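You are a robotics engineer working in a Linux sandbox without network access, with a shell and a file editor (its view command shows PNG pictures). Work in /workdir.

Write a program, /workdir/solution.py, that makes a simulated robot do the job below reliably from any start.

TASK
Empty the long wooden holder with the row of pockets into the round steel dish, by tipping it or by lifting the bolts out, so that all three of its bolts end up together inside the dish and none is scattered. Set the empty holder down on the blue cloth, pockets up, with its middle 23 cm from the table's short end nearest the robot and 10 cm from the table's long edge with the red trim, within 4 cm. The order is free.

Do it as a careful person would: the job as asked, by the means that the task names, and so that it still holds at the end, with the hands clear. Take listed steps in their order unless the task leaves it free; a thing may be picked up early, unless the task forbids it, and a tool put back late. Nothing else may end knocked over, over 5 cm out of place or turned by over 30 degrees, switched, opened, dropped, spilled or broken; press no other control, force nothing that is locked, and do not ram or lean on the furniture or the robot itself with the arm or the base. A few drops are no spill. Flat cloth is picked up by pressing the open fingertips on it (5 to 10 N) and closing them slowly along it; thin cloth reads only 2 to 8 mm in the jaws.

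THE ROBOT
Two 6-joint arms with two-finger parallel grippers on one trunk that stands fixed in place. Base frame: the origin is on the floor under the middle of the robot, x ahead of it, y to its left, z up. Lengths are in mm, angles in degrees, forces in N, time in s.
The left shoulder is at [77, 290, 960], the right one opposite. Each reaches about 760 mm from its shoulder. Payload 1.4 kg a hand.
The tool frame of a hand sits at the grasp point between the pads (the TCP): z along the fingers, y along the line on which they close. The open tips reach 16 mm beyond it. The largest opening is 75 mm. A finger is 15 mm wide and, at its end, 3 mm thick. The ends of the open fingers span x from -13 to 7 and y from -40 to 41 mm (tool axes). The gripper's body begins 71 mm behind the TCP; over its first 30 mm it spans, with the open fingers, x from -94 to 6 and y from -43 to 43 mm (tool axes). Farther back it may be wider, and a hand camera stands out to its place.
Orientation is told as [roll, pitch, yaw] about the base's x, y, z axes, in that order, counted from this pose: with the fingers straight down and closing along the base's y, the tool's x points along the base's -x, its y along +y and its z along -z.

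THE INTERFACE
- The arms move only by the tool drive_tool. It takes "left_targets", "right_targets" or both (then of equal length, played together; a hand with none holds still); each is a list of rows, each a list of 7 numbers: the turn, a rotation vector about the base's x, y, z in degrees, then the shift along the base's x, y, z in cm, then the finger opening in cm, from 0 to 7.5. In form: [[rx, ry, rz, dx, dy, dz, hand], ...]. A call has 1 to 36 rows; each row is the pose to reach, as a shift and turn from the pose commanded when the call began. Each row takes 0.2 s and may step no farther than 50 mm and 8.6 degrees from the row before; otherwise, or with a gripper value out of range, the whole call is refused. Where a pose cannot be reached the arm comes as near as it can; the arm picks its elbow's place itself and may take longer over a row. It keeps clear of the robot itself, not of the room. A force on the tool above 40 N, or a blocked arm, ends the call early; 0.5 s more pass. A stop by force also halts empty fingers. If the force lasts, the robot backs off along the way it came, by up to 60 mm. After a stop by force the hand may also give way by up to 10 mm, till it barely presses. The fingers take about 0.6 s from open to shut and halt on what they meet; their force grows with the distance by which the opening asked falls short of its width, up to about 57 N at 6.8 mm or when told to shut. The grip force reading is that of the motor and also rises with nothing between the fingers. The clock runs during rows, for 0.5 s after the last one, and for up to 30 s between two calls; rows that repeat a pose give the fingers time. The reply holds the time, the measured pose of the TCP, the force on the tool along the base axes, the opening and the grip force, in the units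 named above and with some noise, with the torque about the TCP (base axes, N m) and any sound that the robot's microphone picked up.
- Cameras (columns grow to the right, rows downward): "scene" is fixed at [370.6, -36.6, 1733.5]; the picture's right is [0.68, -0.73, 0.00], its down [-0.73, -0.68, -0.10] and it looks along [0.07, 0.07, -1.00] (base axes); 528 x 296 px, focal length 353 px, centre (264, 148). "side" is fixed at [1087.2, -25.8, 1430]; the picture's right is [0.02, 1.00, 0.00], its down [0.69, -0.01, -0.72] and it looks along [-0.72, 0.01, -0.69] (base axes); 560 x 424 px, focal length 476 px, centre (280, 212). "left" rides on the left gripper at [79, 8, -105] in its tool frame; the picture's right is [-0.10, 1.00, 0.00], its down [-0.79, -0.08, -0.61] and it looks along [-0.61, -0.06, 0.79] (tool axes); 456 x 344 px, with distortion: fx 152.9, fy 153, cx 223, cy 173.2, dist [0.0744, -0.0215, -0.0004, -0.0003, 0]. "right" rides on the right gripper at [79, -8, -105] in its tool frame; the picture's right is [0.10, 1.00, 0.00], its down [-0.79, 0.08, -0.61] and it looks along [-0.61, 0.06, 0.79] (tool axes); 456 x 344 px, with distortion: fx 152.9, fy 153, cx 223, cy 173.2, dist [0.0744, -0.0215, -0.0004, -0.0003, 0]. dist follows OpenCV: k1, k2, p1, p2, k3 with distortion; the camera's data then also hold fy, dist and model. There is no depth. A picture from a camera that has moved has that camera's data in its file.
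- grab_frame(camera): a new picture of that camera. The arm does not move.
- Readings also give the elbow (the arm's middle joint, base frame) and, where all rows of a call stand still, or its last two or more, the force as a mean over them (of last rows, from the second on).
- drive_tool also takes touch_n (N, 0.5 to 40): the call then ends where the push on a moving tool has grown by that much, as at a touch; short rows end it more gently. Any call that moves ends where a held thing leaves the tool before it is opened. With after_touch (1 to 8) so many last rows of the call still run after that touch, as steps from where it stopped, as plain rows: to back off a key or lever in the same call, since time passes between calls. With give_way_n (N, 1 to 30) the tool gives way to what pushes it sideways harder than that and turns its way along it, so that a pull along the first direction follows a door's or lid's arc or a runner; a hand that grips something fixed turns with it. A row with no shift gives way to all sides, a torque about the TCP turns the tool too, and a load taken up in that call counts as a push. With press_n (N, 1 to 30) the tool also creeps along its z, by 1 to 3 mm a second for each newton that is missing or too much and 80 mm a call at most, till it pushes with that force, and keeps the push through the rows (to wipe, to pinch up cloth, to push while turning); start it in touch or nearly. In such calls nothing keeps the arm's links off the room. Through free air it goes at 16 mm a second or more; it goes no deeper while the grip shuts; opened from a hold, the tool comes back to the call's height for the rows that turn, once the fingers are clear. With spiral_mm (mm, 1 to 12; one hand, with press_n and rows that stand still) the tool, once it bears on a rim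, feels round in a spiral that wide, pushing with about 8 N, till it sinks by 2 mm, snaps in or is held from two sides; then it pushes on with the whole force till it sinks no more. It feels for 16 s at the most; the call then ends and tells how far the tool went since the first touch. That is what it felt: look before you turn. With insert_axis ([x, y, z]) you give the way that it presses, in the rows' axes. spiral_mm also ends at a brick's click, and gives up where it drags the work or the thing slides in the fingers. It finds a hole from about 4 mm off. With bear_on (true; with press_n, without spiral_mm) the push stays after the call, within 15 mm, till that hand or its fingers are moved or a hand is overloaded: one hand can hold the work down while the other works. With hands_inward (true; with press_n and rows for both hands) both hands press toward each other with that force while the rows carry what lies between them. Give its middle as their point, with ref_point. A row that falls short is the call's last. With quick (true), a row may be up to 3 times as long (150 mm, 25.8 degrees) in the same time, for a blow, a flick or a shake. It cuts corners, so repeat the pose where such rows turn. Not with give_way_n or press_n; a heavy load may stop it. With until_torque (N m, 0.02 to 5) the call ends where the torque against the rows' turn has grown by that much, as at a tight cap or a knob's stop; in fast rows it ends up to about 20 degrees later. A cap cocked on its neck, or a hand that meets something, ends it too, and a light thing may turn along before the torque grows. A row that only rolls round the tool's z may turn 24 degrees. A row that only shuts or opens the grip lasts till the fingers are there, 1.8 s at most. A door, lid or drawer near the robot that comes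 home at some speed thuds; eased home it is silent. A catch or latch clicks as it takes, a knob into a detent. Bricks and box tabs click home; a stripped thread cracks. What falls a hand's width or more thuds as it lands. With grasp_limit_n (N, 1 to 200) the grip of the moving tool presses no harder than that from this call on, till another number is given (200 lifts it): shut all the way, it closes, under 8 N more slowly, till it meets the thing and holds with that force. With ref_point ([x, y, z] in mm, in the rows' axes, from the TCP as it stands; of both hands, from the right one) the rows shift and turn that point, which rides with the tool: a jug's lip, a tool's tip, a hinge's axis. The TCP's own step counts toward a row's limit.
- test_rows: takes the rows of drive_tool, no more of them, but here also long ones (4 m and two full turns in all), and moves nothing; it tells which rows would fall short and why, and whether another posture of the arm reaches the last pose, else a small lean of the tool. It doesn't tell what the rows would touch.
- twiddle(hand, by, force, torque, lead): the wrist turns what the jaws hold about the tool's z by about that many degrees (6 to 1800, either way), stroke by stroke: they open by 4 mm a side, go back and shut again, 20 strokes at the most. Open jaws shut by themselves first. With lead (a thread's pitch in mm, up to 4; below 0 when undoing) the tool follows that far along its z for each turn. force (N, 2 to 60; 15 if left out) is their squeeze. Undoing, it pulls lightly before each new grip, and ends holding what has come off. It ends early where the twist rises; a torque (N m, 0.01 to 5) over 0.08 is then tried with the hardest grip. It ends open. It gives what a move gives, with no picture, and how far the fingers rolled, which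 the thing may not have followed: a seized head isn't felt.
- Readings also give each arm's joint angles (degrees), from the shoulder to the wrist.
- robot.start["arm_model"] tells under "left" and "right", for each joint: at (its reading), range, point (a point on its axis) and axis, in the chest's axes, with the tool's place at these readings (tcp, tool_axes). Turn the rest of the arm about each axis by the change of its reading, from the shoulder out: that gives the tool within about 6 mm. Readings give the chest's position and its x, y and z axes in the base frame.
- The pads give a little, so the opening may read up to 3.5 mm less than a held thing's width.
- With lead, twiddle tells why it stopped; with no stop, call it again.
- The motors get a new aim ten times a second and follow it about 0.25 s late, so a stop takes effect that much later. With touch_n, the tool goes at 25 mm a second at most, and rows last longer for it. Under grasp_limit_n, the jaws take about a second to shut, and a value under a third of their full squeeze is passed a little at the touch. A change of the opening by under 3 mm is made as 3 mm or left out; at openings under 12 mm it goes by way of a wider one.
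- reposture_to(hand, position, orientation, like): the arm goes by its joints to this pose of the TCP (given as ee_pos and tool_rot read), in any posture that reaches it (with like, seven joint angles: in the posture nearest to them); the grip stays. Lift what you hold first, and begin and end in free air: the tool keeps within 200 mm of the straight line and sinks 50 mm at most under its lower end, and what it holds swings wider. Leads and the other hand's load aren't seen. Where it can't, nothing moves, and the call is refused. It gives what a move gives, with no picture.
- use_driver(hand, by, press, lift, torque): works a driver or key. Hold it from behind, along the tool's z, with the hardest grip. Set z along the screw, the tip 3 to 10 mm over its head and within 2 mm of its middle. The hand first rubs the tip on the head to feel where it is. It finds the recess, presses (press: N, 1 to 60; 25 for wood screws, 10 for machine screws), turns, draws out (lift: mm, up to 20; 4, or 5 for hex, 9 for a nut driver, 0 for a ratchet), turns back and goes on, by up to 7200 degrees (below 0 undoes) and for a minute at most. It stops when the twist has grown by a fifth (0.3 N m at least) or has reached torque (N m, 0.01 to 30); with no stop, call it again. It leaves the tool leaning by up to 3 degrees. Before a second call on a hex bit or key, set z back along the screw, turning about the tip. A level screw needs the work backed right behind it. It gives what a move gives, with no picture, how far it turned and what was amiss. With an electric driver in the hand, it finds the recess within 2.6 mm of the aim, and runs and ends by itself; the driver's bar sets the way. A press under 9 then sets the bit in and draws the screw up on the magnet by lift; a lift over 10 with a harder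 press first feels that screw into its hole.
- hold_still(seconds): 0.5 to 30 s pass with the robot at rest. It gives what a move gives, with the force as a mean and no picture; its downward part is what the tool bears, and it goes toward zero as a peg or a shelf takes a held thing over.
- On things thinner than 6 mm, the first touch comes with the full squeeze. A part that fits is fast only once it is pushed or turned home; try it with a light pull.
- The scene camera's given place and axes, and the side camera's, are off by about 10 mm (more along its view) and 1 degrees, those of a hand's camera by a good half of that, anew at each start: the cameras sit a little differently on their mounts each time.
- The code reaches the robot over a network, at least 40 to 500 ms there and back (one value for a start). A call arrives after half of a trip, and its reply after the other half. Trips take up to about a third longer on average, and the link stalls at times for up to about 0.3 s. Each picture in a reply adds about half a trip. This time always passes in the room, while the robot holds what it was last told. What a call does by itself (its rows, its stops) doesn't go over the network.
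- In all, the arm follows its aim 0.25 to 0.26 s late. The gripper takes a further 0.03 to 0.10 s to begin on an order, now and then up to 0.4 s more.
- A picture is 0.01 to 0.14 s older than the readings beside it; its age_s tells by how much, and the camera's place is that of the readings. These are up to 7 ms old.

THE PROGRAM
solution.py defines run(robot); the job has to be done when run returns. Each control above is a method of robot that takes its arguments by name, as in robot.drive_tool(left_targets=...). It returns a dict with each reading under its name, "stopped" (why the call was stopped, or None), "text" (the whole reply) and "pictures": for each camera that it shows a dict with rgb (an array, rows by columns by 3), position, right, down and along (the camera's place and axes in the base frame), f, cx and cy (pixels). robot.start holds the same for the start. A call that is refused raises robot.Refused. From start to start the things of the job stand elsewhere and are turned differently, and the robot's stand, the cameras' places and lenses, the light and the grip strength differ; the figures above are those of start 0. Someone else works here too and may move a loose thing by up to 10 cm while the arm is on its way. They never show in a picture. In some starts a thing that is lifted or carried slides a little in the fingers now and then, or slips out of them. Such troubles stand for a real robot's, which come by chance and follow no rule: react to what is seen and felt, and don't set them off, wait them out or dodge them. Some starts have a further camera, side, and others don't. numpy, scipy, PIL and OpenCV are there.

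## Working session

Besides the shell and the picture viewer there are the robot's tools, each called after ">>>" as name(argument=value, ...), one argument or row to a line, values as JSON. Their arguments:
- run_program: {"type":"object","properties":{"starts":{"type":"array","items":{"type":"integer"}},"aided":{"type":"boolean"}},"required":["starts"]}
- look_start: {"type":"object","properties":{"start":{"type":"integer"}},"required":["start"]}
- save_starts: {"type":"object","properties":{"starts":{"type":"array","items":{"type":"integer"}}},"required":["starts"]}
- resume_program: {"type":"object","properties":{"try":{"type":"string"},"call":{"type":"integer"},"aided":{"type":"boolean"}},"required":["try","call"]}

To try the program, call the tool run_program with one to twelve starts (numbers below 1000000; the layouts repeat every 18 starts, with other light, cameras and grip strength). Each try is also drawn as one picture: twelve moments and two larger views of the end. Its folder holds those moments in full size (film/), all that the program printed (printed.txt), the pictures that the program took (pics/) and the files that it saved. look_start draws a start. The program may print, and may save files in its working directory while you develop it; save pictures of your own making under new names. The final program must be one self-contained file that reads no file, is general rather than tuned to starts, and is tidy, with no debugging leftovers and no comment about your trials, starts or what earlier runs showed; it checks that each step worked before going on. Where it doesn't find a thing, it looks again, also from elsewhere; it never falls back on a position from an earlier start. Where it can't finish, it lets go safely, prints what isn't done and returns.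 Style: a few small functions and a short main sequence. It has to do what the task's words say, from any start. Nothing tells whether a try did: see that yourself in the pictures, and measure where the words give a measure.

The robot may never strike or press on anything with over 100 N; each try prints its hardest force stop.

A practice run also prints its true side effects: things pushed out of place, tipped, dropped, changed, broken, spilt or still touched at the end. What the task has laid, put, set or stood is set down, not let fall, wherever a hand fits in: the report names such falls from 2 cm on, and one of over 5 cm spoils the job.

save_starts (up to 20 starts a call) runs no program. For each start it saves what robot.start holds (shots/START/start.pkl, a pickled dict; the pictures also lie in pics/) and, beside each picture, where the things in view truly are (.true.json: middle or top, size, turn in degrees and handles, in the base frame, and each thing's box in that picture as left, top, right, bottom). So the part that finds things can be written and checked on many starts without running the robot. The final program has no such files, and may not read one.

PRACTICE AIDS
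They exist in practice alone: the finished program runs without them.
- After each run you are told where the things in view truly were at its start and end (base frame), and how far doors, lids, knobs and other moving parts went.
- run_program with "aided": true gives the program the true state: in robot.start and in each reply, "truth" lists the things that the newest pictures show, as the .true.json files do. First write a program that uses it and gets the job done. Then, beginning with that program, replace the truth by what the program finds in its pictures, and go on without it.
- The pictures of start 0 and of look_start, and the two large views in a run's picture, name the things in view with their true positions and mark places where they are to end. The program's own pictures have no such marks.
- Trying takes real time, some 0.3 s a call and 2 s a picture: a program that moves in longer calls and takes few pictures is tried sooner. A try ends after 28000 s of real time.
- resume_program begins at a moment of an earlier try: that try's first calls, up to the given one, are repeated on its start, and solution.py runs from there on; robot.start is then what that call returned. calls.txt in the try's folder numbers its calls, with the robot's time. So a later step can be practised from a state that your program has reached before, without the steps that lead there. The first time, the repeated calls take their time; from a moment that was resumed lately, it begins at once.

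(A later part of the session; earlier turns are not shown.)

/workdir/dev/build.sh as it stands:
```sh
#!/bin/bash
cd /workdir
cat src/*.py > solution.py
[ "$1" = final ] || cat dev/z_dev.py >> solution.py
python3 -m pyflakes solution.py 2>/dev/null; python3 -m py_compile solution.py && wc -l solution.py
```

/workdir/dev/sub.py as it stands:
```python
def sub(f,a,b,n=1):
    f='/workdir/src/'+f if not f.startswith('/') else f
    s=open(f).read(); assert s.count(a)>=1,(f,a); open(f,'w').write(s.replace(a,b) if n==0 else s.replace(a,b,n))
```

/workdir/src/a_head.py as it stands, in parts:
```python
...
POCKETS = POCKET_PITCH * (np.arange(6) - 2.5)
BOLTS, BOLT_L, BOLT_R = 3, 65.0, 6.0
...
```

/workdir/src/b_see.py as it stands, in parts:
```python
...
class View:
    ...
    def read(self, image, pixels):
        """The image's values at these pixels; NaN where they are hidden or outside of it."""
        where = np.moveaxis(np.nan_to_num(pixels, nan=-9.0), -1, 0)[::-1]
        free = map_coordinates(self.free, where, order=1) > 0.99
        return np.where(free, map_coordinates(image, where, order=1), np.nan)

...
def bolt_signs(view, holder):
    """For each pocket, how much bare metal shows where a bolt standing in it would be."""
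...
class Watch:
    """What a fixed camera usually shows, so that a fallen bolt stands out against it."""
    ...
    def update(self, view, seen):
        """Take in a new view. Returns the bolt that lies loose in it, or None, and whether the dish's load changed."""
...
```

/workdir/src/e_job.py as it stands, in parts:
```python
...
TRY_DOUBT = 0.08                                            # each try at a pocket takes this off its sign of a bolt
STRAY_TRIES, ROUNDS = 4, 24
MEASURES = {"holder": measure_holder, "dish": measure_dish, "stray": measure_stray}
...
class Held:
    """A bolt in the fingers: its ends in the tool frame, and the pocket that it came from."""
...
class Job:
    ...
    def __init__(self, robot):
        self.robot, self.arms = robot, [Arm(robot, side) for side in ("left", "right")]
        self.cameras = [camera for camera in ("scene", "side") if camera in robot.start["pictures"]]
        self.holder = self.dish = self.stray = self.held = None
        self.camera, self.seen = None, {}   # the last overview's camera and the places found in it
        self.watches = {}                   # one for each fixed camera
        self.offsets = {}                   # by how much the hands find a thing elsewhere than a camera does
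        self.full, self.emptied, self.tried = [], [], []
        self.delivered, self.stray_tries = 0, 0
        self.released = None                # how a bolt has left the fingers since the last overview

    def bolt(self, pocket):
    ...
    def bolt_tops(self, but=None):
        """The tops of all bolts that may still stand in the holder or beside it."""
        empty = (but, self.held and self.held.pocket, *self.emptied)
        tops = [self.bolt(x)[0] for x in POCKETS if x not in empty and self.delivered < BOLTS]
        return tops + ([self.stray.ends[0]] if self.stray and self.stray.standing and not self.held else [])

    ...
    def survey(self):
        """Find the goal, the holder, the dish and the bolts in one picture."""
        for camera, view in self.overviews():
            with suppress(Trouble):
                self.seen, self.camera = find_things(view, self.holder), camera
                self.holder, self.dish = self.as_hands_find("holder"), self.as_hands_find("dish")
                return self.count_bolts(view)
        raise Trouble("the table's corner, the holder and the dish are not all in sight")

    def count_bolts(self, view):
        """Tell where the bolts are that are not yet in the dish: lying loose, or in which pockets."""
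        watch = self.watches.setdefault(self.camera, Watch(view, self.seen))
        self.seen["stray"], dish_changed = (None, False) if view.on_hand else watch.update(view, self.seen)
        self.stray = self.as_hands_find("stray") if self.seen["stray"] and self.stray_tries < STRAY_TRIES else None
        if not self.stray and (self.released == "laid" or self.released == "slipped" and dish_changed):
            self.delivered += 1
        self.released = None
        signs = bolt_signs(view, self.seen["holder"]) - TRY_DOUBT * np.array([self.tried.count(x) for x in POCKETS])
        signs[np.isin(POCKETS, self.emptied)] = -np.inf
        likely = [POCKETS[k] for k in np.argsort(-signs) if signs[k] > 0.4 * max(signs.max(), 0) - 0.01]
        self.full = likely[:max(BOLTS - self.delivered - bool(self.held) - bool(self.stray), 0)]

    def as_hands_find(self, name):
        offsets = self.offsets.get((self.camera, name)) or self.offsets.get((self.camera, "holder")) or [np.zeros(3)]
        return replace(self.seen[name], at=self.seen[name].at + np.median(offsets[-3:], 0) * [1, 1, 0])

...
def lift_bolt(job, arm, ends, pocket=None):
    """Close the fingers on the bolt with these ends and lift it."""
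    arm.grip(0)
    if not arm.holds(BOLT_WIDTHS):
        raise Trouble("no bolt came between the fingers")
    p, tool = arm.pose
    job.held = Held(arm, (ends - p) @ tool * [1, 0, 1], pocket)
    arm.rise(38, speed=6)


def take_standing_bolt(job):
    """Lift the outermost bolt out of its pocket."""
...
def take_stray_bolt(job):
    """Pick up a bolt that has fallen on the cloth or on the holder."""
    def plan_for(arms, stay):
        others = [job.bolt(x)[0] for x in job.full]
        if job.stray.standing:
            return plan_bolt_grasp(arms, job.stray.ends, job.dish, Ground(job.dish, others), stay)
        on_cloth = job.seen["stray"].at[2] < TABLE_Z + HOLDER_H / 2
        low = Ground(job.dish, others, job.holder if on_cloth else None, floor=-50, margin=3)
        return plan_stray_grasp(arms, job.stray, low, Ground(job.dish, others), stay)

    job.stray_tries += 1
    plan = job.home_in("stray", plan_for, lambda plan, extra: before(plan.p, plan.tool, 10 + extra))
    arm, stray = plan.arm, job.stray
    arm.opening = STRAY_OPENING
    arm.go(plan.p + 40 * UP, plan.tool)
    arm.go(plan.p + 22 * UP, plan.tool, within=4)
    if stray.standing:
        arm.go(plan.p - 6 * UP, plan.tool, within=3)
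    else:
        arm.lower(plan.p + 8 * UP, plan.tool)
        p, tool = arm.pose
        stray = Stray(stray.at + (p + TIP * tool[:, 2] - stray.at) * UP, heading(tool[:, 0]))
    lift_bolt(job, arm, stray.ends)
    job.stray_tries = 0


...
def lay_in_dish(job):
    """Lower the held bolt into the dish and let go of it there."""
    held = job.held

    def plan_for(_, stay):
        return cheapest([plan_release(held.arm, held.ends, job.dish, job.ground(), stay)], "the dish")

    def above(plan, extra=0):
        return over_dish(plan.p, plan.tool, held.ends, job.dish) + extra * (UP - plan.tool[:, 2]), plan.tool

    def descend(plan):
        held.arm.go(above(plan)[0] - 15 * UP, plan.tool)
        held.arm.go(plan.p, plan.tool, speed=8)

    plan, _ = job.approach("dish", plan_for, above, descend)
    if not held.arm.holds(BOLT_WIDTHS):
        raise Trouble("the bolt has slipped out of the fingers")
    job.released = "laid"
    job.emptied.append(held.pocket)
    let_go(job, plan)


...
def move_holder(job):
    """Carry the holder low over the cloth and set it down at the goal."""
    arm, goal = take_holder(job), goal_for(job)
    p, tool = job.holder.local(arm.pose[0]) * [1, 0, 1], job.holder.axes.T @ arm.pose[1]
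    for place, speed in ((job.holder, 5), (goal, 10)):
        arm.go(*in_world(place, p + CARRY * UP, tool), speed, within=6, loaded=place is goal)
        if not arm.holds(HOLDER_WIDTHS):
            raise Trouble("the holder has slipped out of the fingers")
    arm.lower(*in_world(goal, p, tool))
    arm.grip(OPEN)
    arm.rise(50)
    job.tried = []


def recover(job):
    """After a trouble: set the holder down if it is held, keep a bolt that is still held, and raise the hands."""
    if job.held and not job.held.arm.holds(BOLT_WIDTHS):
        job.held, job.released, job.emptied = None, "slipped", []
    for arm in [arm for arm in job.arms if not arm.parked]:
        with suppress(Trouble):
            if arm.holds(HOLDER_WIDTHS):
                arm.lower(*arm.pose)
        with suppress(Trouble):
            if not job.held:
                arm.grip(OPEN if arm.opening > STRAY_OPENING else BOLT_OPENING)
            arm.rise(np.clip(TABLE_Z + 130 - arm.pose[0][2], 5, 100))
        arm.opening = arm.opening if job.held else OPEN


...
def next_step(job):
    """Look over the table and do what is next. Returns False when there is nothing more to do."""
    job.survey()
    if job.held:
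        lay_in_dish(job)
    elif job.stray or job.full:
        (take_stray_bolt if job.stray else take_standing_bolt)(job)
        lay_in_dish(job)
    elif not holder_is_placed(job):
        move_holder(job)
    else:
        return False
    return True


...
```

>>> run_program(
  starts=[0,13,6,16],
  aided=true,
)

```text
start 0: the program ran to its end; ended at 288 s after 131 calls; force stops 0; side effects: none; picture: runs/013_start0/film.png
truly, at the start (base frame, mm): cone bolt middle [400.0, 47.0, 804.0], turned -44.0 degrees; steel parts dish middle [635.0, 72.0, 781.0], turned -45.0 degrees; cone bolt middle [436.0, 12.0, 804.0], turned -24.0 degrees; sleeved bolt middle [473.0, -22.0, 804.0], turned -4.0 degrees; pocket block middle [491.0, -39.0, 772.0], turned -44.0 degrees; left end of the cloth top [552.0, -56.0, 760.0], turned -45.0 degrees; digital scale tare button middle [655.0, 185.0, 779.0], slid to -0.0 (shut 0.0, open 2.0)
truly, at the end (base frame, mm): cone bolt middle [681.0, 62.0, 779.0], turned -9.0 degrees; steel parts dish middle [635.0, 72.0, 781.0], turned -45.0 degrees; cone bolt middle [652.0, 107.0, 779.0], turned 56.0 degrees; sleeved bolt middle [633.0, 60.0, 779.0], turned -32.0 degrees; pocket block middle [479.0, -126.0, 772.0], turned -45.0 degrees; left end of the cloth top [552.0, -56.0, 760.0], turned -45.0 degrees
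truly, parts that move: digital scale tare button slides from 0 (shut) to 2 (open) mm: -0 at the start, -0 to -0 on the way, -0 at the end; black-headed key turns from 0 (shut) to 50 (open) degrees: 0 at the start, 0 to 0 on the way, 0 at the end; steel key turns from 0 (shut) to 50 (open) degrees: -0 at the start, -0 to -0 on the way, -0 at the end
Trying again: a move ended early (DEV drop).
Trying again: a move ended early (DEV drop).
Trying again: a move ended early (DEV drop).

start 13: the program ran to its end; ended at 391 s after 182 calls; force stops 0; side effects: none; picture: runs/013_start13/film.png
truly, at the start (base frame, mm): cone bolt middle [544.0, -21.0, 804.0], turned -45.0 degrees; steel parts dish middle [724.0, -17.0, 781.0], turned -45.0 degrees; cone bolt middle [579.0, -56.0, 804.0], turned -25.0 degrees; sleeved bolt middle [614.0, -91.0, 804.0], turned -5.0 degrees; pocket block middle [632.0, -109.0, 772.0], turned -45.0 degrees; left end of the cloth top [516.0, -21.0, 760.0], turned -45.0 degrees
truly, at the end (base frame, mm): cone bolt middle [728.0, 21.0, 779.0], turned 80.0 degrees; steel parts dish middle [724.0, -17.0, 781.0], turned -45.0 degrees; cone bolt middle [624.0, -15.0, 765.0], turned -77.0 degrees; sleeved bolt middle [697.0, -15.0, 779.0], turned 122.0 degrees; pocket block middle [439.0, -97.0, 772.0], turned -46.0 degrees; left end of the cloth top [516.0, -21.0, 760.0], turned -45.0 degrees
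truly, parts that move: digital scale tare button slides from 0 (shut) to 2 (open) mm: -0 at the start, -0 to -0 on the way, -0 at the end; black-headed key turns from 0 (shut) to 50 (open) degrees: 0 at the start, 0 to 0 on the way, 0 at the end; steel key turns from 0 (shut) to 50 (open) degrees: -0 at the start, -0 to -0 on the way, -0 at the end
Trying again: a move ended early (DEV drop).
Trying again: a move ended early (DEV drop).
Trying again: the loose bolt is out of reach.
Trying again: the loose bolt is out of reach.
Trying again: the loose bolt is out of reach.
Trying again: the loose bolt is out of reach.
Trying again: a bolt or the dish is out of reach.
Trying again: no bolt came between the fingers.
Trying again: no bolt came between the fingers.
Trying again: no bolt came between the fingers.
Trying again: no bolt came between the fingers.
Trying again: no bolt came between the fingers.
Trying again: no bolt came between the fingers.
Trying again: no bolt came between the fingers.
Not done: 1 of the bolts not known to be in the dish.

start 6: the program ran to its end; ended at 548 s after 232 calls; force stops 0; side effects: none; picture: runs/013_start6/film.png
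truly, at the start (base frame, mm): cone bolt middle [456.0, 86.0, 804.0], turned -44.0 degrees; steel parts dish middle [739.0, 25.0, 781.0], turned 163.0 degrees; cone bolt middle [492.0, 51.0, 804.0], turned -24.0 degrees; sleeved bolt middle [527.0, 16.0, 804.0], turned -4.0 degrees; pocket block middle [545.0, -2.0, 772.0], turned -44.0 degrees; left end of the cloth top [552.0, -56.0, 760.0], turned -45.0 degrees; digital scale tare button middle [653.0, 188.0, 779.0], slid to -0.0 (shut 0.0, open 2.0)
truly, at the end (base frame, mm): cone bolt middle [770.0, 20.0, 779.0], turned 169.0 degrees; steel parts dish middle [739.0, 25.0, 781.0], turned 163.0 degrees; cone bolt middle [722.0, 9.0, 779.0], turned -28.0 degrees; sleeved bolt middle [742.0, 50.0, 779.0], turned -143.0 degrees; pocket block middle [479.0, -125.0, 772.0], turned -45.0 degrees; left end of the cloth top [552.0, -56.0, 760.0], turned -45.0 degrees
truly, parts that move: digital scale tare button slides from 0 (shut) to 2 (open) mm: -0 at the start, -0 to -0 on the way, -0 at the end; black-headed key turns from 0 (shut) to 50 (open) degrees: 0 at the start, 0 to 0 on the way, 0 at the end; steel key turns from 0 (shut) to 50 (open) degrees: -0 at the start, -0 to -0 on the way, -0 at the end
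Trying again: a move ended early (DEV drop).
Trying again: a move ended early (DEV drop).
Trying again: the loose bolt is out of reach.
Trying again: the loose bolt is out of reach.
Trying again: no bolt came between the fingers.
Trying again: no bolt came between the fingers.
Trying again: no bolt came between the fingers.
Trying again: no bolt came between the fingers.
Trying again: no bolt came between the fingers.
Trying again: no bolt came between the fingers.
Trying again: no bolt came between the fingers.
Trying again: no bolt came between the fingers.
Trying again: no bolt came between the fingers.
Not done: 1 of the bolts not known to be in the dish.

start 16: the program ran to its end; ended at 438 s after 207 calls; force stops 0; side effects: none; picture: runs/013_start16/film.png
truly, at the start (base frame, mm): cone bolt middle [416.0, 60.0, 804.0], turned -61.0 degrees; steel parts dish middle [641.0, 66.0, 781.0], turned -45.0 degrees; cone bolt middle [440.0, 16.0, 804.0], turned -41.0 degrees; sleeved bolt middle [464.0, -28.0, 804.0], turned -21.0 degrees; pocket block middle [476.0, -50.0, 772.0], turned -61.0 degrees; left end of the cloth top [552.0, -56.0, 760.0], turned -45.0 degrees; digital scale tare button middle [662.0, 178.0, 779.0], slid to -0.0 (shut 0.0, open 2.0)
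truly, at the end (base frame, mm): cone bolt middle [684.0, 77.0, 779.0], turned 21.0 degrees; steel parts dish middle [641.0, 66.0, 781.0], turned -45.0 degrees; cone bolt middle [626.0, 91.0, 779.0], turned -96.0 degrees; sleeved bolt middle [643.0, 69.0, 785.0], turned -92.0 degrees; pocket block middle [473.0, -124.0, 772.0], turned -45.0 degrees; left end of the cloth top [552.0, -56.0, 760.0], turned -45.0 degrees
truly, parts that move: digital scale tare button slides from 0 (shut) to 2 (open) mm: -0 at the start, -0 to -0 on the way, -0 at the end; black-headed key turns from 0 (shut) to 50 (open) degrees: 0 at the start, 0 to 0 on the way, 0 at the end; steel key turns from 0 (shut) to 50 (open) degrees: -0 at the start, -0 to -0 on the way, -0 at the end
Trying again: a move ended early (DEV drop).
Trying again: a move ended early (DEV drop).
Trying again: no bolt came between the fingers.
Trying again: no bolt came between the fingers.
Trying again: no bolt came between the fingers.
Trying again: no bolt came between the fingers.
Trying again: no bolt came between the fingers.
Trying again: no bolt came between the fingers.
Trying again: no bolt came between the fingers.
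Trying again: no bolt came between the fingers.
Trying again: no bolt came between the fingers.
Trying again: no bolt came between the fingers.
Not done: 1 of the bolts not known to be in the dish.
```

```bash
cd /workdir && for s in 13 6 16; do echo == $s; grep -E "survey|TROUBLE|measure stray|bolt_signs|DEV" runs/013_start$s/log.txt | grep -v "^ *[0-9.]* *#" | sed -e 's/holder \[.*full/full/' -e 's/lean.*//' -e 's/array//' | cut -c1-150 | head -26; done
```

```text
== 13
   6.7 bolt_signs [23.5 21.6 20.1  2.9  2.4  3.1] (0.0s)
   6.7 survey scene full [-125, -75, -25] stray None delivered 0 (0.7s)
  29.0 play TROUBLE a move ended early (DEV drop)
  29.0 travel TROUBLE a move ended early (DEV drop)
  29.0 lay_in_dish TROUBLE a move ended early (DEV drop)
  38.8 bolt_signs [ 4.1 19.2 23.1  2.9  2.2  3.1] (0.0s)
  38.8 survey scene full [-25, -75] stray Stray(at=([583.3, -27.2, 784. ]), yaw=0.0, standing=True) delivered 0 (0.7s)
  44.7 measure stray moved 10.0 at [583.3 -33.2 776. ] 0.0 
  96.1 bolt_signs [ 4.  18.7 23.   2.9  2.1  3. ] (0.0s)
  96.1 survey scene full [-25, -75] stray None delivered 1 (0.6s)
 122.3 play TROUBLE a move ended early (DEV drop)
 122.3 travel TROUBLE a move ended early (DEV drop)
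 122.3 lay_in_dish TROUBLE a move ended early (DEV drop)
 131.2 bolt_signs [ 3.9  2.7 23.8  2.6  2.   3.1] (0.0s)
 131.2 survey scene full [-25] stray Stray(at=([637.2, -42.5, 760. ]), yaw=30, standing=False) delivered 1 (0.6s)
 131.2 plan_stray_grasp TROUBLE the loose bolt is out of reach
 131.2 bolt_signs [ 4.1  2.9 23.9  2.1  2.   3.2] (0.0s)
 131.2 survey scene full [-25] stray Stray(at=([637.1, -42.5, 760. ]), yaw=30, standing=False) delivered 1 (0.6s)
 131.2 plan_stray_grasp TROUBLE the loose bolt is out of reach
 131.2 bolt_signs [ 4.2  2.9 23.9  2.1  2.1  3.2] (0.0s)
 131.2 survey scene full [-25] stray Stray(at=([643.6, -36.3, 760. ]), yaw=20, standing=False) delivered 1 (0.6s)
 131.2 plan_stray_grasp TROUBLE the loose bolt is out of reach
 131.2 bolt_signs [ 4.1  3.  23.8  2.3  2.2  3. ] (0.0s)
 131.2 survey scene full [-25] stray Stray(at=([643.6, -36.3, 760. ]), yaw=20, standing=False) delivered 1 (0.5s)
 131.2 plan_stray_grasp TROUBLE the loose bolt is out of reach
 131.2 bolt_signs [ 3.8  2.7 24.   2.7  2.1  3.1] (0.0s)
== 6
   6.8 bolt_signs [ 9.6 10.5  7.2  5.3  5.3  4.9] (0.0s)
   6.8 survey scene full [-75, -125, -25] stray None delivered 0 (0.7s)
  38.2 play TROUBLE a move ended early (DEV drop)
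  38.2 travel TROUBLE a move ended early (DEV drop)
  38.2 lay_in_dish TROUBLE a move ended early (DEV drop)
  48.7 bolt_signs [ 0.9 10.3  7.   5.   5.2  4.7] (0.0s)
  48.7 survey scene full [-75, -25] stray Stray(at=([564. ,  92.7, 760. ]), yaw=140, standing=False) delivered 0 (0.6s)
  54.4 measure stray moved 22.8 at [582.  106.7 760. ] 130.0 
  57.0 measure stray moved 4.5 at [584.  110.7 760. ] 130.0 
  97.5 bolt_signs [ 0.5 11.3  6.9  5.5  4.9  5.3] (0.0s)
  97.5 survey scene full [-75, -25] stray None delivered 1 (0.6s)
 127.9 play TROUBLE a move ended early (DEV drop)
 127.9 travel TROUBLE a move ended early (DEV drop)
 127.9 lay_in_dish TROUBLE a move ended early (DEV drop)
 136.8 bolt_signs [0.1 1.8 7.2 5.3 5.7 5.8] (0.0s)
 136.8 survey scene full [-25] stray Stray(at=([514.4,  65.9, 784. ]), yaw=100, standing=False) delivered 1 (0.6s)
 142.9 measure stray moved 17.0 at [510.4  81.9 780. ] 110.0 
 145.7 measure stray moved 7.5 at [508.4  87.9 784. ] 110.0 
 185.1 bolt_signs [ 0.   1.6 13.   5.   4.3  7.4] (0.0s)
 185.1 survey scene full [-25] stray Stray(at=([489.1, 108.3, 760. ]), yaw=130, standing=False) delivered 1 (0.6s)
 185.1 plan_stray_grasp TROUBLE the loose bolt is out of reach
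 185.1 bolt_signs [ 0.5  1.9 11.7  5.3  4.5  7.6] (0.0s)
 185.1 survey scene full [-25] stray Stray(at=([488.8, 108.1, 760. ]), yaw=140, standing=False) delivered 1 (0.6s)
 185.1 plan_stray_grasp TROUBLE the loose bolt is out of reach
 185.1 bolt_signs [0.5 1.5 9.7 5.2 4.1 6.8] (0.0s)
 185.1 survey scene full [-25] stray Stray(at=([480.4, 120.8, 760. ]), yaw=130, standing=False) delivered 1 (0.6s)
== 16
   6.6 bolt_signs [13.7 13.3 10.6  0.1  2.1  1.4] (0.0s)
   6.6 survey scene full [-125, -75, -25] stray None delivered 0 (0.7s)
  30.7 play TROUBLE a move ended early (DEV drop)
  30.7 travel TROUBLE a move ended early (DEV drop)
  30.7 lay_in_dish TROUBLE a move ended early (DEV drop)
  40.6 bolt_signs [ 0.6 15.2 10.4  0.   2.1  1.7] (0.0s)
  40.6 survey scene full [-75, -25] stray Stray(at=([422.6,   0.4, 784. ]), yaw=70, standing=False) delivered 0 (0.7s)
  46.0 measure stray moved 9.2 at [426.6  -1.6 792. ] 50.0 
  90.1 bolt_signs [ 0.7  0.8 11.   0.   1.2  1.5] (0.0s)
  90.1 survey scene full [-25] stray None delivered 1 (0.6s)
 114.0 play TROUBLE a move ended early (DEV drop)
 114.0 travel TROUBLE a move ended early (DEV drop)
 114.0 lay_in_dish TROUBLE a move ended early (DEV drop)
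 122.6 bolt_signs [1.1 0.9 0.  0.  1.8 1.8] (0.0s)
 122.6 survey scene full [125] stray Stray(at=([501.4,  52.7, 760. ]), yaw=20, standing=False) delivered 1 (0.6s)
 127.7 measure stray moved 15.2 at [507.4  38.7 760. ] 20.0 
 129.6 measure stray moved 4.5 at [507.4  36.7 756. ] 20.0 
 166.3 bolt_signs [0.9 0.4 0.  0.  2.4 1.6] (0.0s)
 166.3 survey scene full [75] stray None delivered 2 (0.6s)
 190.1 bolt_signs [0.9 1.3 0.1 0.  1.6 1.8] (0.0s)
 190.1 survey scene full [125] stray None delivered 2 (0.6s)
 212.8 bolt_signs [0.1 1.1 0.  0.1 2.  2.2] (0.0s)
 212.8 survey scene full [-75] stray None delivered 2 (0.6s)
 236.2 bolt_signs [1.6 1.4 0.1 0.  2.  2.1] (0.0s)
 236.2 survey scene full [25] stray None delivered 2 (0.6s)
 258.7 bolt_signs [0.6 0.9 0.  0.  1.7 1.9] (0.0s)
```

```bash
cd /workdir && for s in 6; do echo == $s; grep -E "survey|TROUBLE|measure stray|DEV|lay_in|plan_stray" runs/013_start$s/log.txt | grep -v "^ *[0-9.]* *#" | sed -e 's/holder \[.*full/full/' -e 's/lean.*//' -e 's/array//' | cut -c1-150 | sed -n 14,36p; done; awk '$1>145 && $1<186' runs/013_start6/log.txt | cut -c1-130 | grep "#"; awk '$1>46 && $1<70' runs/013_start16/log.txt | cut -c1-130 | grep "#"
```

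```text
== 6
 127.9 travel TROUBLE a move ended early (DEV drop)
 127.9 lay_in_dish TROUBLE a move ended early (DEV drop)
 136.8 survey scene full [-25] stray Stray(at=([514.4,  65.9, 784. ]), yaw=100, standing=False) delivered 1 (0.6s)
 136.8 plan_stray_grasp left cost 6.0 p [513.7  70.  799.5] z [  2.6 -14.6 -55.3] y 10 side 0 (0.0s)
 142.9 measure stray moved 17.0 at [510.4  81.9 780. ] 110.0 
 142.9 plan_stray_grasp left cost 7.7 p [509.4  84.5 795.8] z [  3.4  -9.3 -56.4] y 20 side 0 (0.0s)
 145.7 measure stray moved 7.5 at [508.4  87.9 784. ] 110.0 
 145.7 plan_stray_grasp left cost 6.4 p [507.4  90.5 799.8] z [  3.4  -9.3 -56.4] y 20 side 0 (0.0s)
 179.2 lay_in_dish ok (0.6s)
 185.1 survey scene full [-25] stray Stray(at=([489.1, 108.3, 760. ]), yaw=130, standing=False) delivered 1 (0.6s)
 185.1 plan_stray_grasp TROUBLE the loose bolt is out of reach
 185.1 survey scene full [-25] stray Stray(at=([488.8, 108.1, 760. ]), yaw=140, standing=False) delivered 1 (0.6s)
 185.1 plan_stray_grasp TROUBLE the loose bolt is out of reach
 185.1 survey scene full [-25] stray Stray(at=([480.4, 120.8, 760. ]), yaw=130, standing=False) delivered 1 (0.6s)
 185.1 plan_stray_grasp left cost 42.0 p [470.1 133.1 776. ] z [  0.    0.  -57.3] y 180 side 0 (0.0s)
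 192.8 measure stray moved 14.0 at [494.4 120.8 760. ] 120.0 
 192.8 plan_stray_grasp left cost 121.8 p [489.2 143.4 773.1] z [-10.2 -31.3 -46.9] y -18 side 0 (0.0s)
 200.8 measure stray moved 9.2 at [486.4 122.8 764. ] 125.0 
 200.8 plan_stray_grasp left cost 58.6 p [478.  145.  777.1] z [ -2.9 -32.7 -46.9] y -5 side 0 (0.0s)
 225.7 survey scene full [-25, 125] stray None delivered 1 (0.6s)
 258.1 survey scene full [-25, 75] stray None delivered 1 (0.6s)
 288.4 survey scene full [-25, 25] stray None delivered 1 (0.6s)
 327.0 lay_in_dish ok (0.7s)
 145.7    #62 l n=6 [507.7  91.3 874.8] w 75.0 0.0 F [ 1.9 -0.9  0.8] 
 148.6    #64 l n=7 [508.2  90.6 840.1] w 48.0 0.0 F [0.1 0.  1.6] 
 150.4    #65 l n=5 [507.2  91.3 818.6] w 48.0 0.0 F [ 1.1 -0.9  0.6] 
 152.7    #66 l n=7 [507.1  91.  807.9] w 48.0 0.0 F [-2.4  0.6  1.9] 
 154.8    #67 l n=6 [508.8  90.  802.9] w 48.0 0.1 F [ 5.7 -2.4  2.5] 
 156.8    #68 l n=6 [508.5  89.8 802.2] w 48.0 0.4 F [-1.8  1.   4.8] 
 158.7    #69 l n=3 [504.8  90.3 802.1] w 6.3 54.2 F [-4.6  2.7  4.4] 
 162.3    #70 l n=14 [503.9  91.3 835.6] w 6.3 53.8 F [-0.1  0.4 -2.6] 
 166.1    #71 l n=14 [719.7  29.3 860.2] w 6.3 54.2 F [-7.8  2.7  0.5] 
 168.5    #73 l n=4 [720.2  31.9 853. ] w 6.3 54.5 F [-2.1  0.4  2.4] 
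 171.0    #74 l n=8 [718.6  32.3 814.3] w 6.3 54.2 F [-5.3  2.3  1.3] 
 173.8    #76 l n=3 [718.1  31.9 814.3] w 22.2 0.2 F [-5.   2.2  0.3] 
 176.7    #77 l n=10 [712.2  38.2 833.2] w 22.2 0.1 F [ 8.2 -3.7 -1. ] 
 179.2    #78 l n=8 [722.2  32.8 885. ] w 22.2 0.2 F [-1.1  1.2 -1.5] 
 185.1    #79 l n=25 [251.3 491.2 996.3] w 75.0 0.0 F [3.1 1.2 0.8] 
  48.4    #20 l n=7 [437.7   9.8 848.7] w 48.1 0.1 F [-3.9  2.3  0.8] 
  50.0    #21 l n=5 [437.5   9.8 831.7] w 48.1 0.1 F [-0.6 -0.4  1.9] 
  52.0    #22 l n=7 [435.7  10.4 816.7] w 48.1 0.2 F [-0.9  0.4  1.1] 
  53.9    #23 l n=6 [435.8  10.3 807.6] w 48.1 0.1 F [-1.3  0.6  0.8] 
  55.7    #24 l n=6 [436.7  10.5 802.2] w 48.1 0.4 F [-1.9  1.   2.8] 
  57.5    #25 l n=6 [436.5  10.  801.8] w 48.1 0.5 F [ 2.1 -0.8  6.1] 
  63.5    #26 l n=3 [434.   10.7 801.2] w 14.2 57.1 F [-1.5  0.3  4.9] 
  67.0    #27 l n=14 [433.7  11.8 836.6] w 14.2 56.8 F [ 1.  -1.  -2.6] 
```

```bash
cd /workdir && cat > /tmp/e5.py <<'EOF'
exec(open('/workdir/dev/sub.py').read())
E='e_job.py'
s=open('/workdir/src/'+E).read()
i=s.index('    def count_bolts');j=s.index('    def as_hands_find')
s=s[:i]+'''    def account(self, view):
        """Tell where a bolt has got to that has left the fingers or may have been upset: into the dish, or astray."""
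        watch = self.watches.setdefault(self.camera, Watch(view, self.seen))
        stray, dish_changed = (None, False) if view.on_hand else watch.update(view, self.seen)
        none_missing = self.event is None or self.event == "laid" and dish_changed
        self.seen["stray"] = None if none_missing and not self.stray else stray
        fell = self.seen["stray"] and not self.stray
        self.delivered += not fell and (self.event == "laid" or self.event == "slipped" and bool(dish_changed))
        self.stray, self.event = self.seen["stray"] and self.as_hands_find("stray"), None

    def full_pockets(self, view):
        """The pockets in which the remaining bolts most likely stand."""
        signs = bolt_signs(view, self.seen["holder"]) - TRY_DOUBT * np.array([self.tried.count(x) for x in POCKETS])
        signs[np.isin(POCKETS, self.emptied)] = -np.inf
        likely = [POCKETS[k] for k in np.argsort(-signs) if signs[k] > 0.4 * max(signs.max(), 0) - 0.01]
        return likely[:max(BOLTS - self.delivered - bool(self.held) - bool(self.stray), 0)]

'''+s[j:]
s=s.replace('''                return self.count_bolts(view)
''','''                self.account(view)
                self.full = self.full_pockets(view)
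                return
''')
s=s.replace('''        self.released = None                # how a bolt has left the fingers since the last overview
''','''        self.event = None                   # since the last overview: a bolt "laid" or "slipped", or other "trouble"
''')
s=s.replace('job.released = "laid"','job.event = "laid"')
s=s.replace('''        job.held, job.released, job.emptied = None, "slipped", []
''','''        job.held, job.event, job.emptied = None, "slipped", []
    job.event = job.event or "trouble"
''')
s=s.replace('''    lift_bolt(job, arm, stray.ends)
    job.stray_tries = 0
''','''    lift_bolt(job, arm, stray.ends)
''')
s=s.replace('''    job.held = Held(arm, (ends - p) @ tool * [1, 0, 1], pocket)
''','''    job.held, job.stray_tries = Held(arm, (ends - p) @ tool * [1, 0, 1], pocket), 0
    job.stray = None if pocket is None else job.stray
''')
s=s.replace(" and self.stray.standing and not self.held else"," and self.stray.standing else")
s=s.replace("    job.tried = []\n","    job.tried, job.stray_tries = [], 0\n")
s=s.replace('''    elif job.stray or job.full:
        (take_stray_bolt if job.stray else take_standing_bolt)(job)
        lay_in_dish(job)
''','''    elif job.stray and job.stray_tries < STRAY_TRIES:
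        take_stray_bolt(job)
        lay_in_dish(job)
    elif job.full:
        take_standing_bolt(job)
        lay_in_dish(job)
''')
s=s.replace("STRAY_TRIES, ROUNDS = 4, 24","STRAY_TRIES, ROUNDS = 3, 30")
open('/workdir/src/'+E,'w').write(s)
EOF
python3 /tmp/e5.py; echo '{"13":[[0,2,0.3],[2,2,0.5]],"6":[[0,2,0.45],[2,2,0.15]],"2":[[0,1,0.5],[1,2,0.6],[3,2,0.3]],"9":[[0,2,0.55],[2,3,0.5],[3,2,0.4]],"5":[[1,2,0.5],[2,2,0.35]]}' > dev/drops.json; dev/build.sh
```

```text
1380 solution.py
```

>>> run_program(
  starts=[13,6,2,9,5],
  aided=true,
)

```text
start 13: the program ran to its end; ended at 166 s after 92 calls; force stops 0; side effects: none; picture: runs/014_start13/film.png
truly, at the start (base frame, mm): cone bolt middle [544.0, -21.0, 804.0], turned -45.0 degrees; steel parts dish middle [724.0, -17.0, 781.0], turned -45.0 degrees; cone bolt middle [579.0, -56.0, 804.0], turned -25.0 degrees; sleeved bolt middle [614.0, -91.0, 804.0], turned -5.0 degrees; pocket block middle [632.0, -109.0, 772.0], turned -45.0 degrees; left end of the cloth top [516.0, -21.0, 760.0], turned -45.0 degrees
truly, at the end (base frame, mm): cone bolt middle [617.0, 5.0, 765.0], turned 63.0 degrees; steel parts dish middle [724.0, -17.0, 781.0], turned -45.0 degrees; cone bolt middle [712.0, 24.0, 779.0], turned -124.0 degrees; sleeved bolt middle [745.0, -10.0, 779.0], turned -105.0 degrees; pocket block middle [696.0, -151.0, 772.0], turned -45.0 degrees; left end of the cloth top [516.0, -21.0, 760.0], turned -45.0 degrees
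truly, parts that move: digital scale tare button slides from 0 (shut) to 2 (open) mm: -0 at the start, -0 to -0 on the way, -0 at the end; black-headed key turns from 0 (shut) to 50 (open) degrees: 0 at the start, 0 to 0 on the way, 0 at the end; steel key turns from 0 (shut) to 50 (open) degrees: -0 at the start, -0 to -0 on the way, -0 at the end
Trying again: a move ended early (DEV drop).
Trying again: the loose bolt is out of reach.
Trying again: the loose bolt is out of reach.
Trying again: the loose bolt is out of reach.
Trying again: the loose bolt is out of reach.
Trying again: the loose bolt is out of reach.
Trying again: the loose bolt is out of reach.
Trying again: a move ended early (DEV drop).
Trying again: the loose bolt is out of reach.
Trying again: the loose bolt is out of reach.
Trying again: the loose bolt is out of reach.
Trying again: the holder is out of reach.
Trying again: a bolt or the dish is out of reach.
Trying again: a bolt or the dish is out of reach.
Trying again: a bolt or the dish is out of reach.
Trying again: the holder is out of reach.
Trying again: the holder is out of reach.
Trying again: the holder is out of reach.
Trying again: the holder is out of reach.
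Trying again: the holder is out of reach.
Trying again: the holder is out of reach.
Trying again: the holder is out of reach.
Trying again: the holder is out of reach.
Trying again: the holder is out of reach.
Trying again: the holder is out of reach.
Trying again: the holder is out of reach.
Trying again: the holder is out of reach.
Trying again: the holder is out of reach.
Trying again: the holder is out of reach.
Not done: 1 of the bolts not known to be in the dish.
Not done: the holder is not known to stand at its place.

start 6: the program ran to its end; ended at 370 s after 156 calls; force stops 0; side effects: none; picture: runs/014_start6/film.png
truly, at the start (base frame, mm): cone bolt middle [456.0, 86.0, 804.0], turned -44.0 degrees; steel parts dish middle [739.0, 25.0, 781.0], turned 163.0 degrees; cone bolt middle [492.0, 51.0, 804.0], turned -24.0 degrees; sleeved bolt middle [527.0, 16.0, 804.0], turned -4.0 degrees; pocket block middle [545.0, -2.0, 772.0], turned -44.0 degrees; left end of the cloth top [552.0, -56.0, 760.0], turned -45.0 degrees; digital scale tare button middle [653.0, 188.0, 779.0], slid to -0.0 (shut 0.0, open 2.0)
truly, at the end (base frame, mm): cone bolt middle [784.0, 14.0, 779.0], turned 170.0 degrees; steel parts dish middle [739.0, 25.0, 781.0], turned 163.0 degrees; cone bolt middle [735.0, 44.0, 779.0], turned 31.0 degrees; sleeved bolt middle [700.0, 14.0, 779.0], turned -138.0 degrees; pocket block middle [479.0, -126.0, 772.0], turned -45.0 degrees; left end of the cloth top [552.0, -56.0, 760.0], turned -45.0 degrees
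truly, parts that move: digital scale tare button slides from 0 (shut) to 2 (open) mm: -0 at the start, -0 to -0 on the way, -0 at the end; black-headed key turns from 0 (shut) to 50 (open) degrees: 0 at the start, 0 to 0 on the way, 0 at the end; steel key turns from 0 (shut) to 50 (open) degrees: -0 at the start, -0 to -0 on the way, -0 at the end
Trying again: a move ended early (DEV drop).
Trying again: a move ended early (DEV drop).
Trying again: no bolt came between the fingers.
Trying again: no bolt came between the fingers.
Trying again: no bolt came between the fingers.

start 2: the program ran to its end; ended at 234 s after 108 calls; force stops 0; side effects: none; picture: runs/014_start2/film.png
truly, at the start (base frame, mm): cone bolt middle [468.0, 51.0, 804.0], turned -92.0 degrees; steel parts dish middle [600.0, -108.0, 781.0], turned -90.0 degrees; cone bolt middle [466.0, 1.0, 804.0], turned -72.0 degrees; sleeved bolt middle [464.0, -49.0, 804.0], turned -52.0 degrees; pocket block middle [463.0, -74.0, 772.0], turned -92.0 degrees; left end of the cloth top [450.0, 70.0, 760.0], turned -90.0 degrees; key bunch middle [337.0, -278.0, 767.0], turned -90.0 degrees; black-headed key middle [391.0, -276.0, 763.0], turned to 0.0 degrees (shut 0.0, open 50.0); steel key middle [373.0, -296.0, 766.0], turned to -0.0 degrees (shut 0.0, open 50.0); flat washer middle [367.0, -421.0, 761.0], turned 153.0 degrees; expansion sleeve middle [455.0, -406.0, 766.0], turned 127.0 degrees; flat washer middle [386.0, -436.0, 761.0], turned 74.0 degrees; expansion sleeve middle [499.0, -387.0, 766.0], turned 165.0 degrees; flat washer middle [429.0, -429.0, 764.0], turned -26.0 degrees; flat washer middle [417.0, -442.0, 769.0], turned -158.0 degrees; flat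 washer middle [395.0, -447.0, 766.0], turned 46.0 degrees
truly, at the end (base frame, mm): cone bolt middle [600.0, -124.0, 779.0], turned 27.0 degrees; steel parts dish middle [600.0, -108.0, 781.0], turned -90.0 degrees; cone bolt middle [617.0, -88.0, 779.0], turned -90.0 degrees; sleeved bolt middle [575.0, -96.0, 783.0], turned 113.0 degrees; pocket block middle [343.0, 78.0, 772.0], turned -92.0 degrees; left end of the cloth top [450.0, 70.0, 760.0], turned -90.0 degrees; expansion sleeve middle [318.0, -485.0, 766.0], turned -87.0 degrees; expansion sleeve middle [327.0, -507.0, 766.0], turned 91.0 degrees; expansion sleeve middle [328.0, -520.0, 766.0], turned 89.0 degrees; expansion sleeve middle [331.0, -535.0, 766.0], turned 89.0 degrees; expansion sleeve middle [328.0, -550.0, 766.0], turned 90.0 degrees; expansion sleeve middle [335.0, -566.0, 766.0], turned -87.0 degrees; flat washer middle [371.0, -486.0, 767.0], turned 174.0 degrees; flat washer middle [367.0, -477.0, 764.0], turned 120.0 degrees; flat washer middle [387.0, -485.0, 772.0], turned 125.0 degrees; flat washer middle [373.0, -503.0, 763.0], turned 36.0 degrees
truly, parts that move: black-headed key turns from 0 (shut) to 50 (open) degrees: 0 at the start, 0 to 0 on the way, 0 at the end; steel key turns from 0 (shut) to 50 (open) degrees: -0 at the start, -0 to -0 on the way, -0 at the end; digital scale tare button slides from 0 (shut) to 2 (open) mm: -0 at the start, -0 to -0 on the way, -0 at the end
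Trying again: a move ended early (DEV drop).
Trying again: a move ended early (DEV drop).

start 9: the program ran to its end; ended at 344 s after 181 calls; force stops 0; side effects: none; picture: runs/014_start9/film.png
truly, at the start (base frame, mm): cone bolt middle [494.0, 83.0, 804.0], turned -75.0 degrees; steel parts dish middle [701.0, -100.0, 781.0], turned -90.0 degrees; cone bolt middle [507.0, 34.0, 804.0], turned -55.0 degrees; sleeved bolt middle [520.0, -14.0, 804.0], turned -35.0 degrees; pocket block middle [527.0, -38.0, 772.0], turned -75.0 degrees; left end of the cloth top [500.0, -80.0, 760.0], turned -90.0 degrees; key bunch middle [387.0, -428.0, 767.0], turned -90.0 degrees; black-headed key middle [441.0, -426.0, 763.0], turned to 0.0 degrees (shut 0.0, open 50.0); steel key middle [423.0, -446.0, 766.0], turned to -0.0 degrees (shut 0.0, open 50.0)
truly, at the end (base frame, mm): cone bolt middle [701.0, -114.0, 779.0], turned -175.0 degrees; steel parts dish middle [701.0, -100.0, 781.0], turned -90.0 degrees; cone bolt middle [731.0, -138.0, 779.0], turned -56.0 degrees; sleeved bolt middle [687.0, -122.0, 783.0], turned -23.0 degrees; pocket block middle [391.0, -84.0, 772.0], turned -90.0 degrees; left end of the cloth top [500.0, -80.0, 760.0], turned -90.0 degrees; key bunch middle [387.0, -428.0, 767.0], turned -90.0 degrees; steel key middle [423.0, -446.0, 766.0], turned to -0.0 degrees (shut 0.0, open 50.0); expansion sleeve middle [368.0, -635.0, 766.0], turned -87.0 degrees; flat washer middle [417.0, -571.0, 761.0], turned 153.0 degrees; black-headed key middle [441.0, -426.0, 763.0], turned to 0.0 degrees (shut 0.0, open 50.0); expansion sleeve middle [376.0, -657.0, 766.0], turned 91.0 degrees; flat washer middle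 [436.0, -586.0, 761.0], turned 74.0 degrees; flat washer middle [445.0, -597.0, 766.0], turned 46.0 degrees; expansion sleeve middle [378.0, -670.0, 766.0], turned 89.0 degrees; flat washer middle [451.0, -615.0, 771.0], turned 149.0 degrees
truly, parts that move: black-headed key turns from 0 (shut) to 50 (open) degrees: 0 at the start, 0 to 0 on the way, 0 at the end; steel key turns from 0 (shut) to 50 (open) degrees: -0 at the start, -0 to -0 on the way, -0 at the end; digital scale tare button slides from 0 (shut) to 2 (open) mm: -0 at the start, -0 to -0 on the way, -0 at the end
Trying again: a move ended early (DEV drop).
Trying again: the hand's camera does not find the stray.
Trying again: a bolt or the dish is out of reach.
Trying again: the hand's camera does not find the stray.
Trying again: a move ended early (DEV drop).
Trying again: a move ended early (DEV drop).
Trying again: a move ended early (stopped in row 12 (left hand): the held thing left the tool; the commanded pose is now the measured one).

start 5: the program ran to its end; ended at 176 s after 74 calls; force stops 0; side effects: none; picture: runs/014_start5/film.png
truly, at the start (base frame, mm): cone bolt middle [523.0, 71.0, 804.0], turned -45.0 degrees; steel parts dish middle [703.0, 75.0, 781.0], turned -45.0 degrees; cone bolt middle [558.0, 36.0, 804.0], turned -25.0 degrees; sleeved bolt middle [593.0, 1.0, 804.0], turned -5.0 degrees; pocket block middle [611.0, -17.0, 772.0], turned -45.0 degrees; left end of the cloth top [622.0, -57.0, 760.0], turned -45.0 degrees
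truly, at the end (base frame, mm): cone bolt middle [727.0, 117.0, 779.0], turned 57.0 degrees; steel parts dish middle [703.0, 75.0, 781.0], turned -45.0 degrees; cone bolt middle [689.0, 112.0, 779.0], turned -103.0 degrees; sleeved bolt middle [720.0, 73.0, 779.0], turned -169.0 degrees; pocket block middle [546.0, -126.0, 772.0], turned -45.0 degrees; left end of the cloth top [622.0, -57.0, 760.0], turned -45.0 degrees
truly, parts that move: digital scale tare button slides from 0 (shut) to 2 (open) mm: -0 at the start, -0 to -0 on the way, -0 at the end; black-headed key turns from 0 (shut) to 50 (open) degrees: 0 at the start, 0 to 0 on the way, 0 at the end; steel key turns from 0 (shut) to 50 (open) degrees: -0 at the start, -0 to -0 on the way, -0 at the end
Trying again: a move ended early (DEV drop).
Trying again: a move ended early (DEV drop).
```

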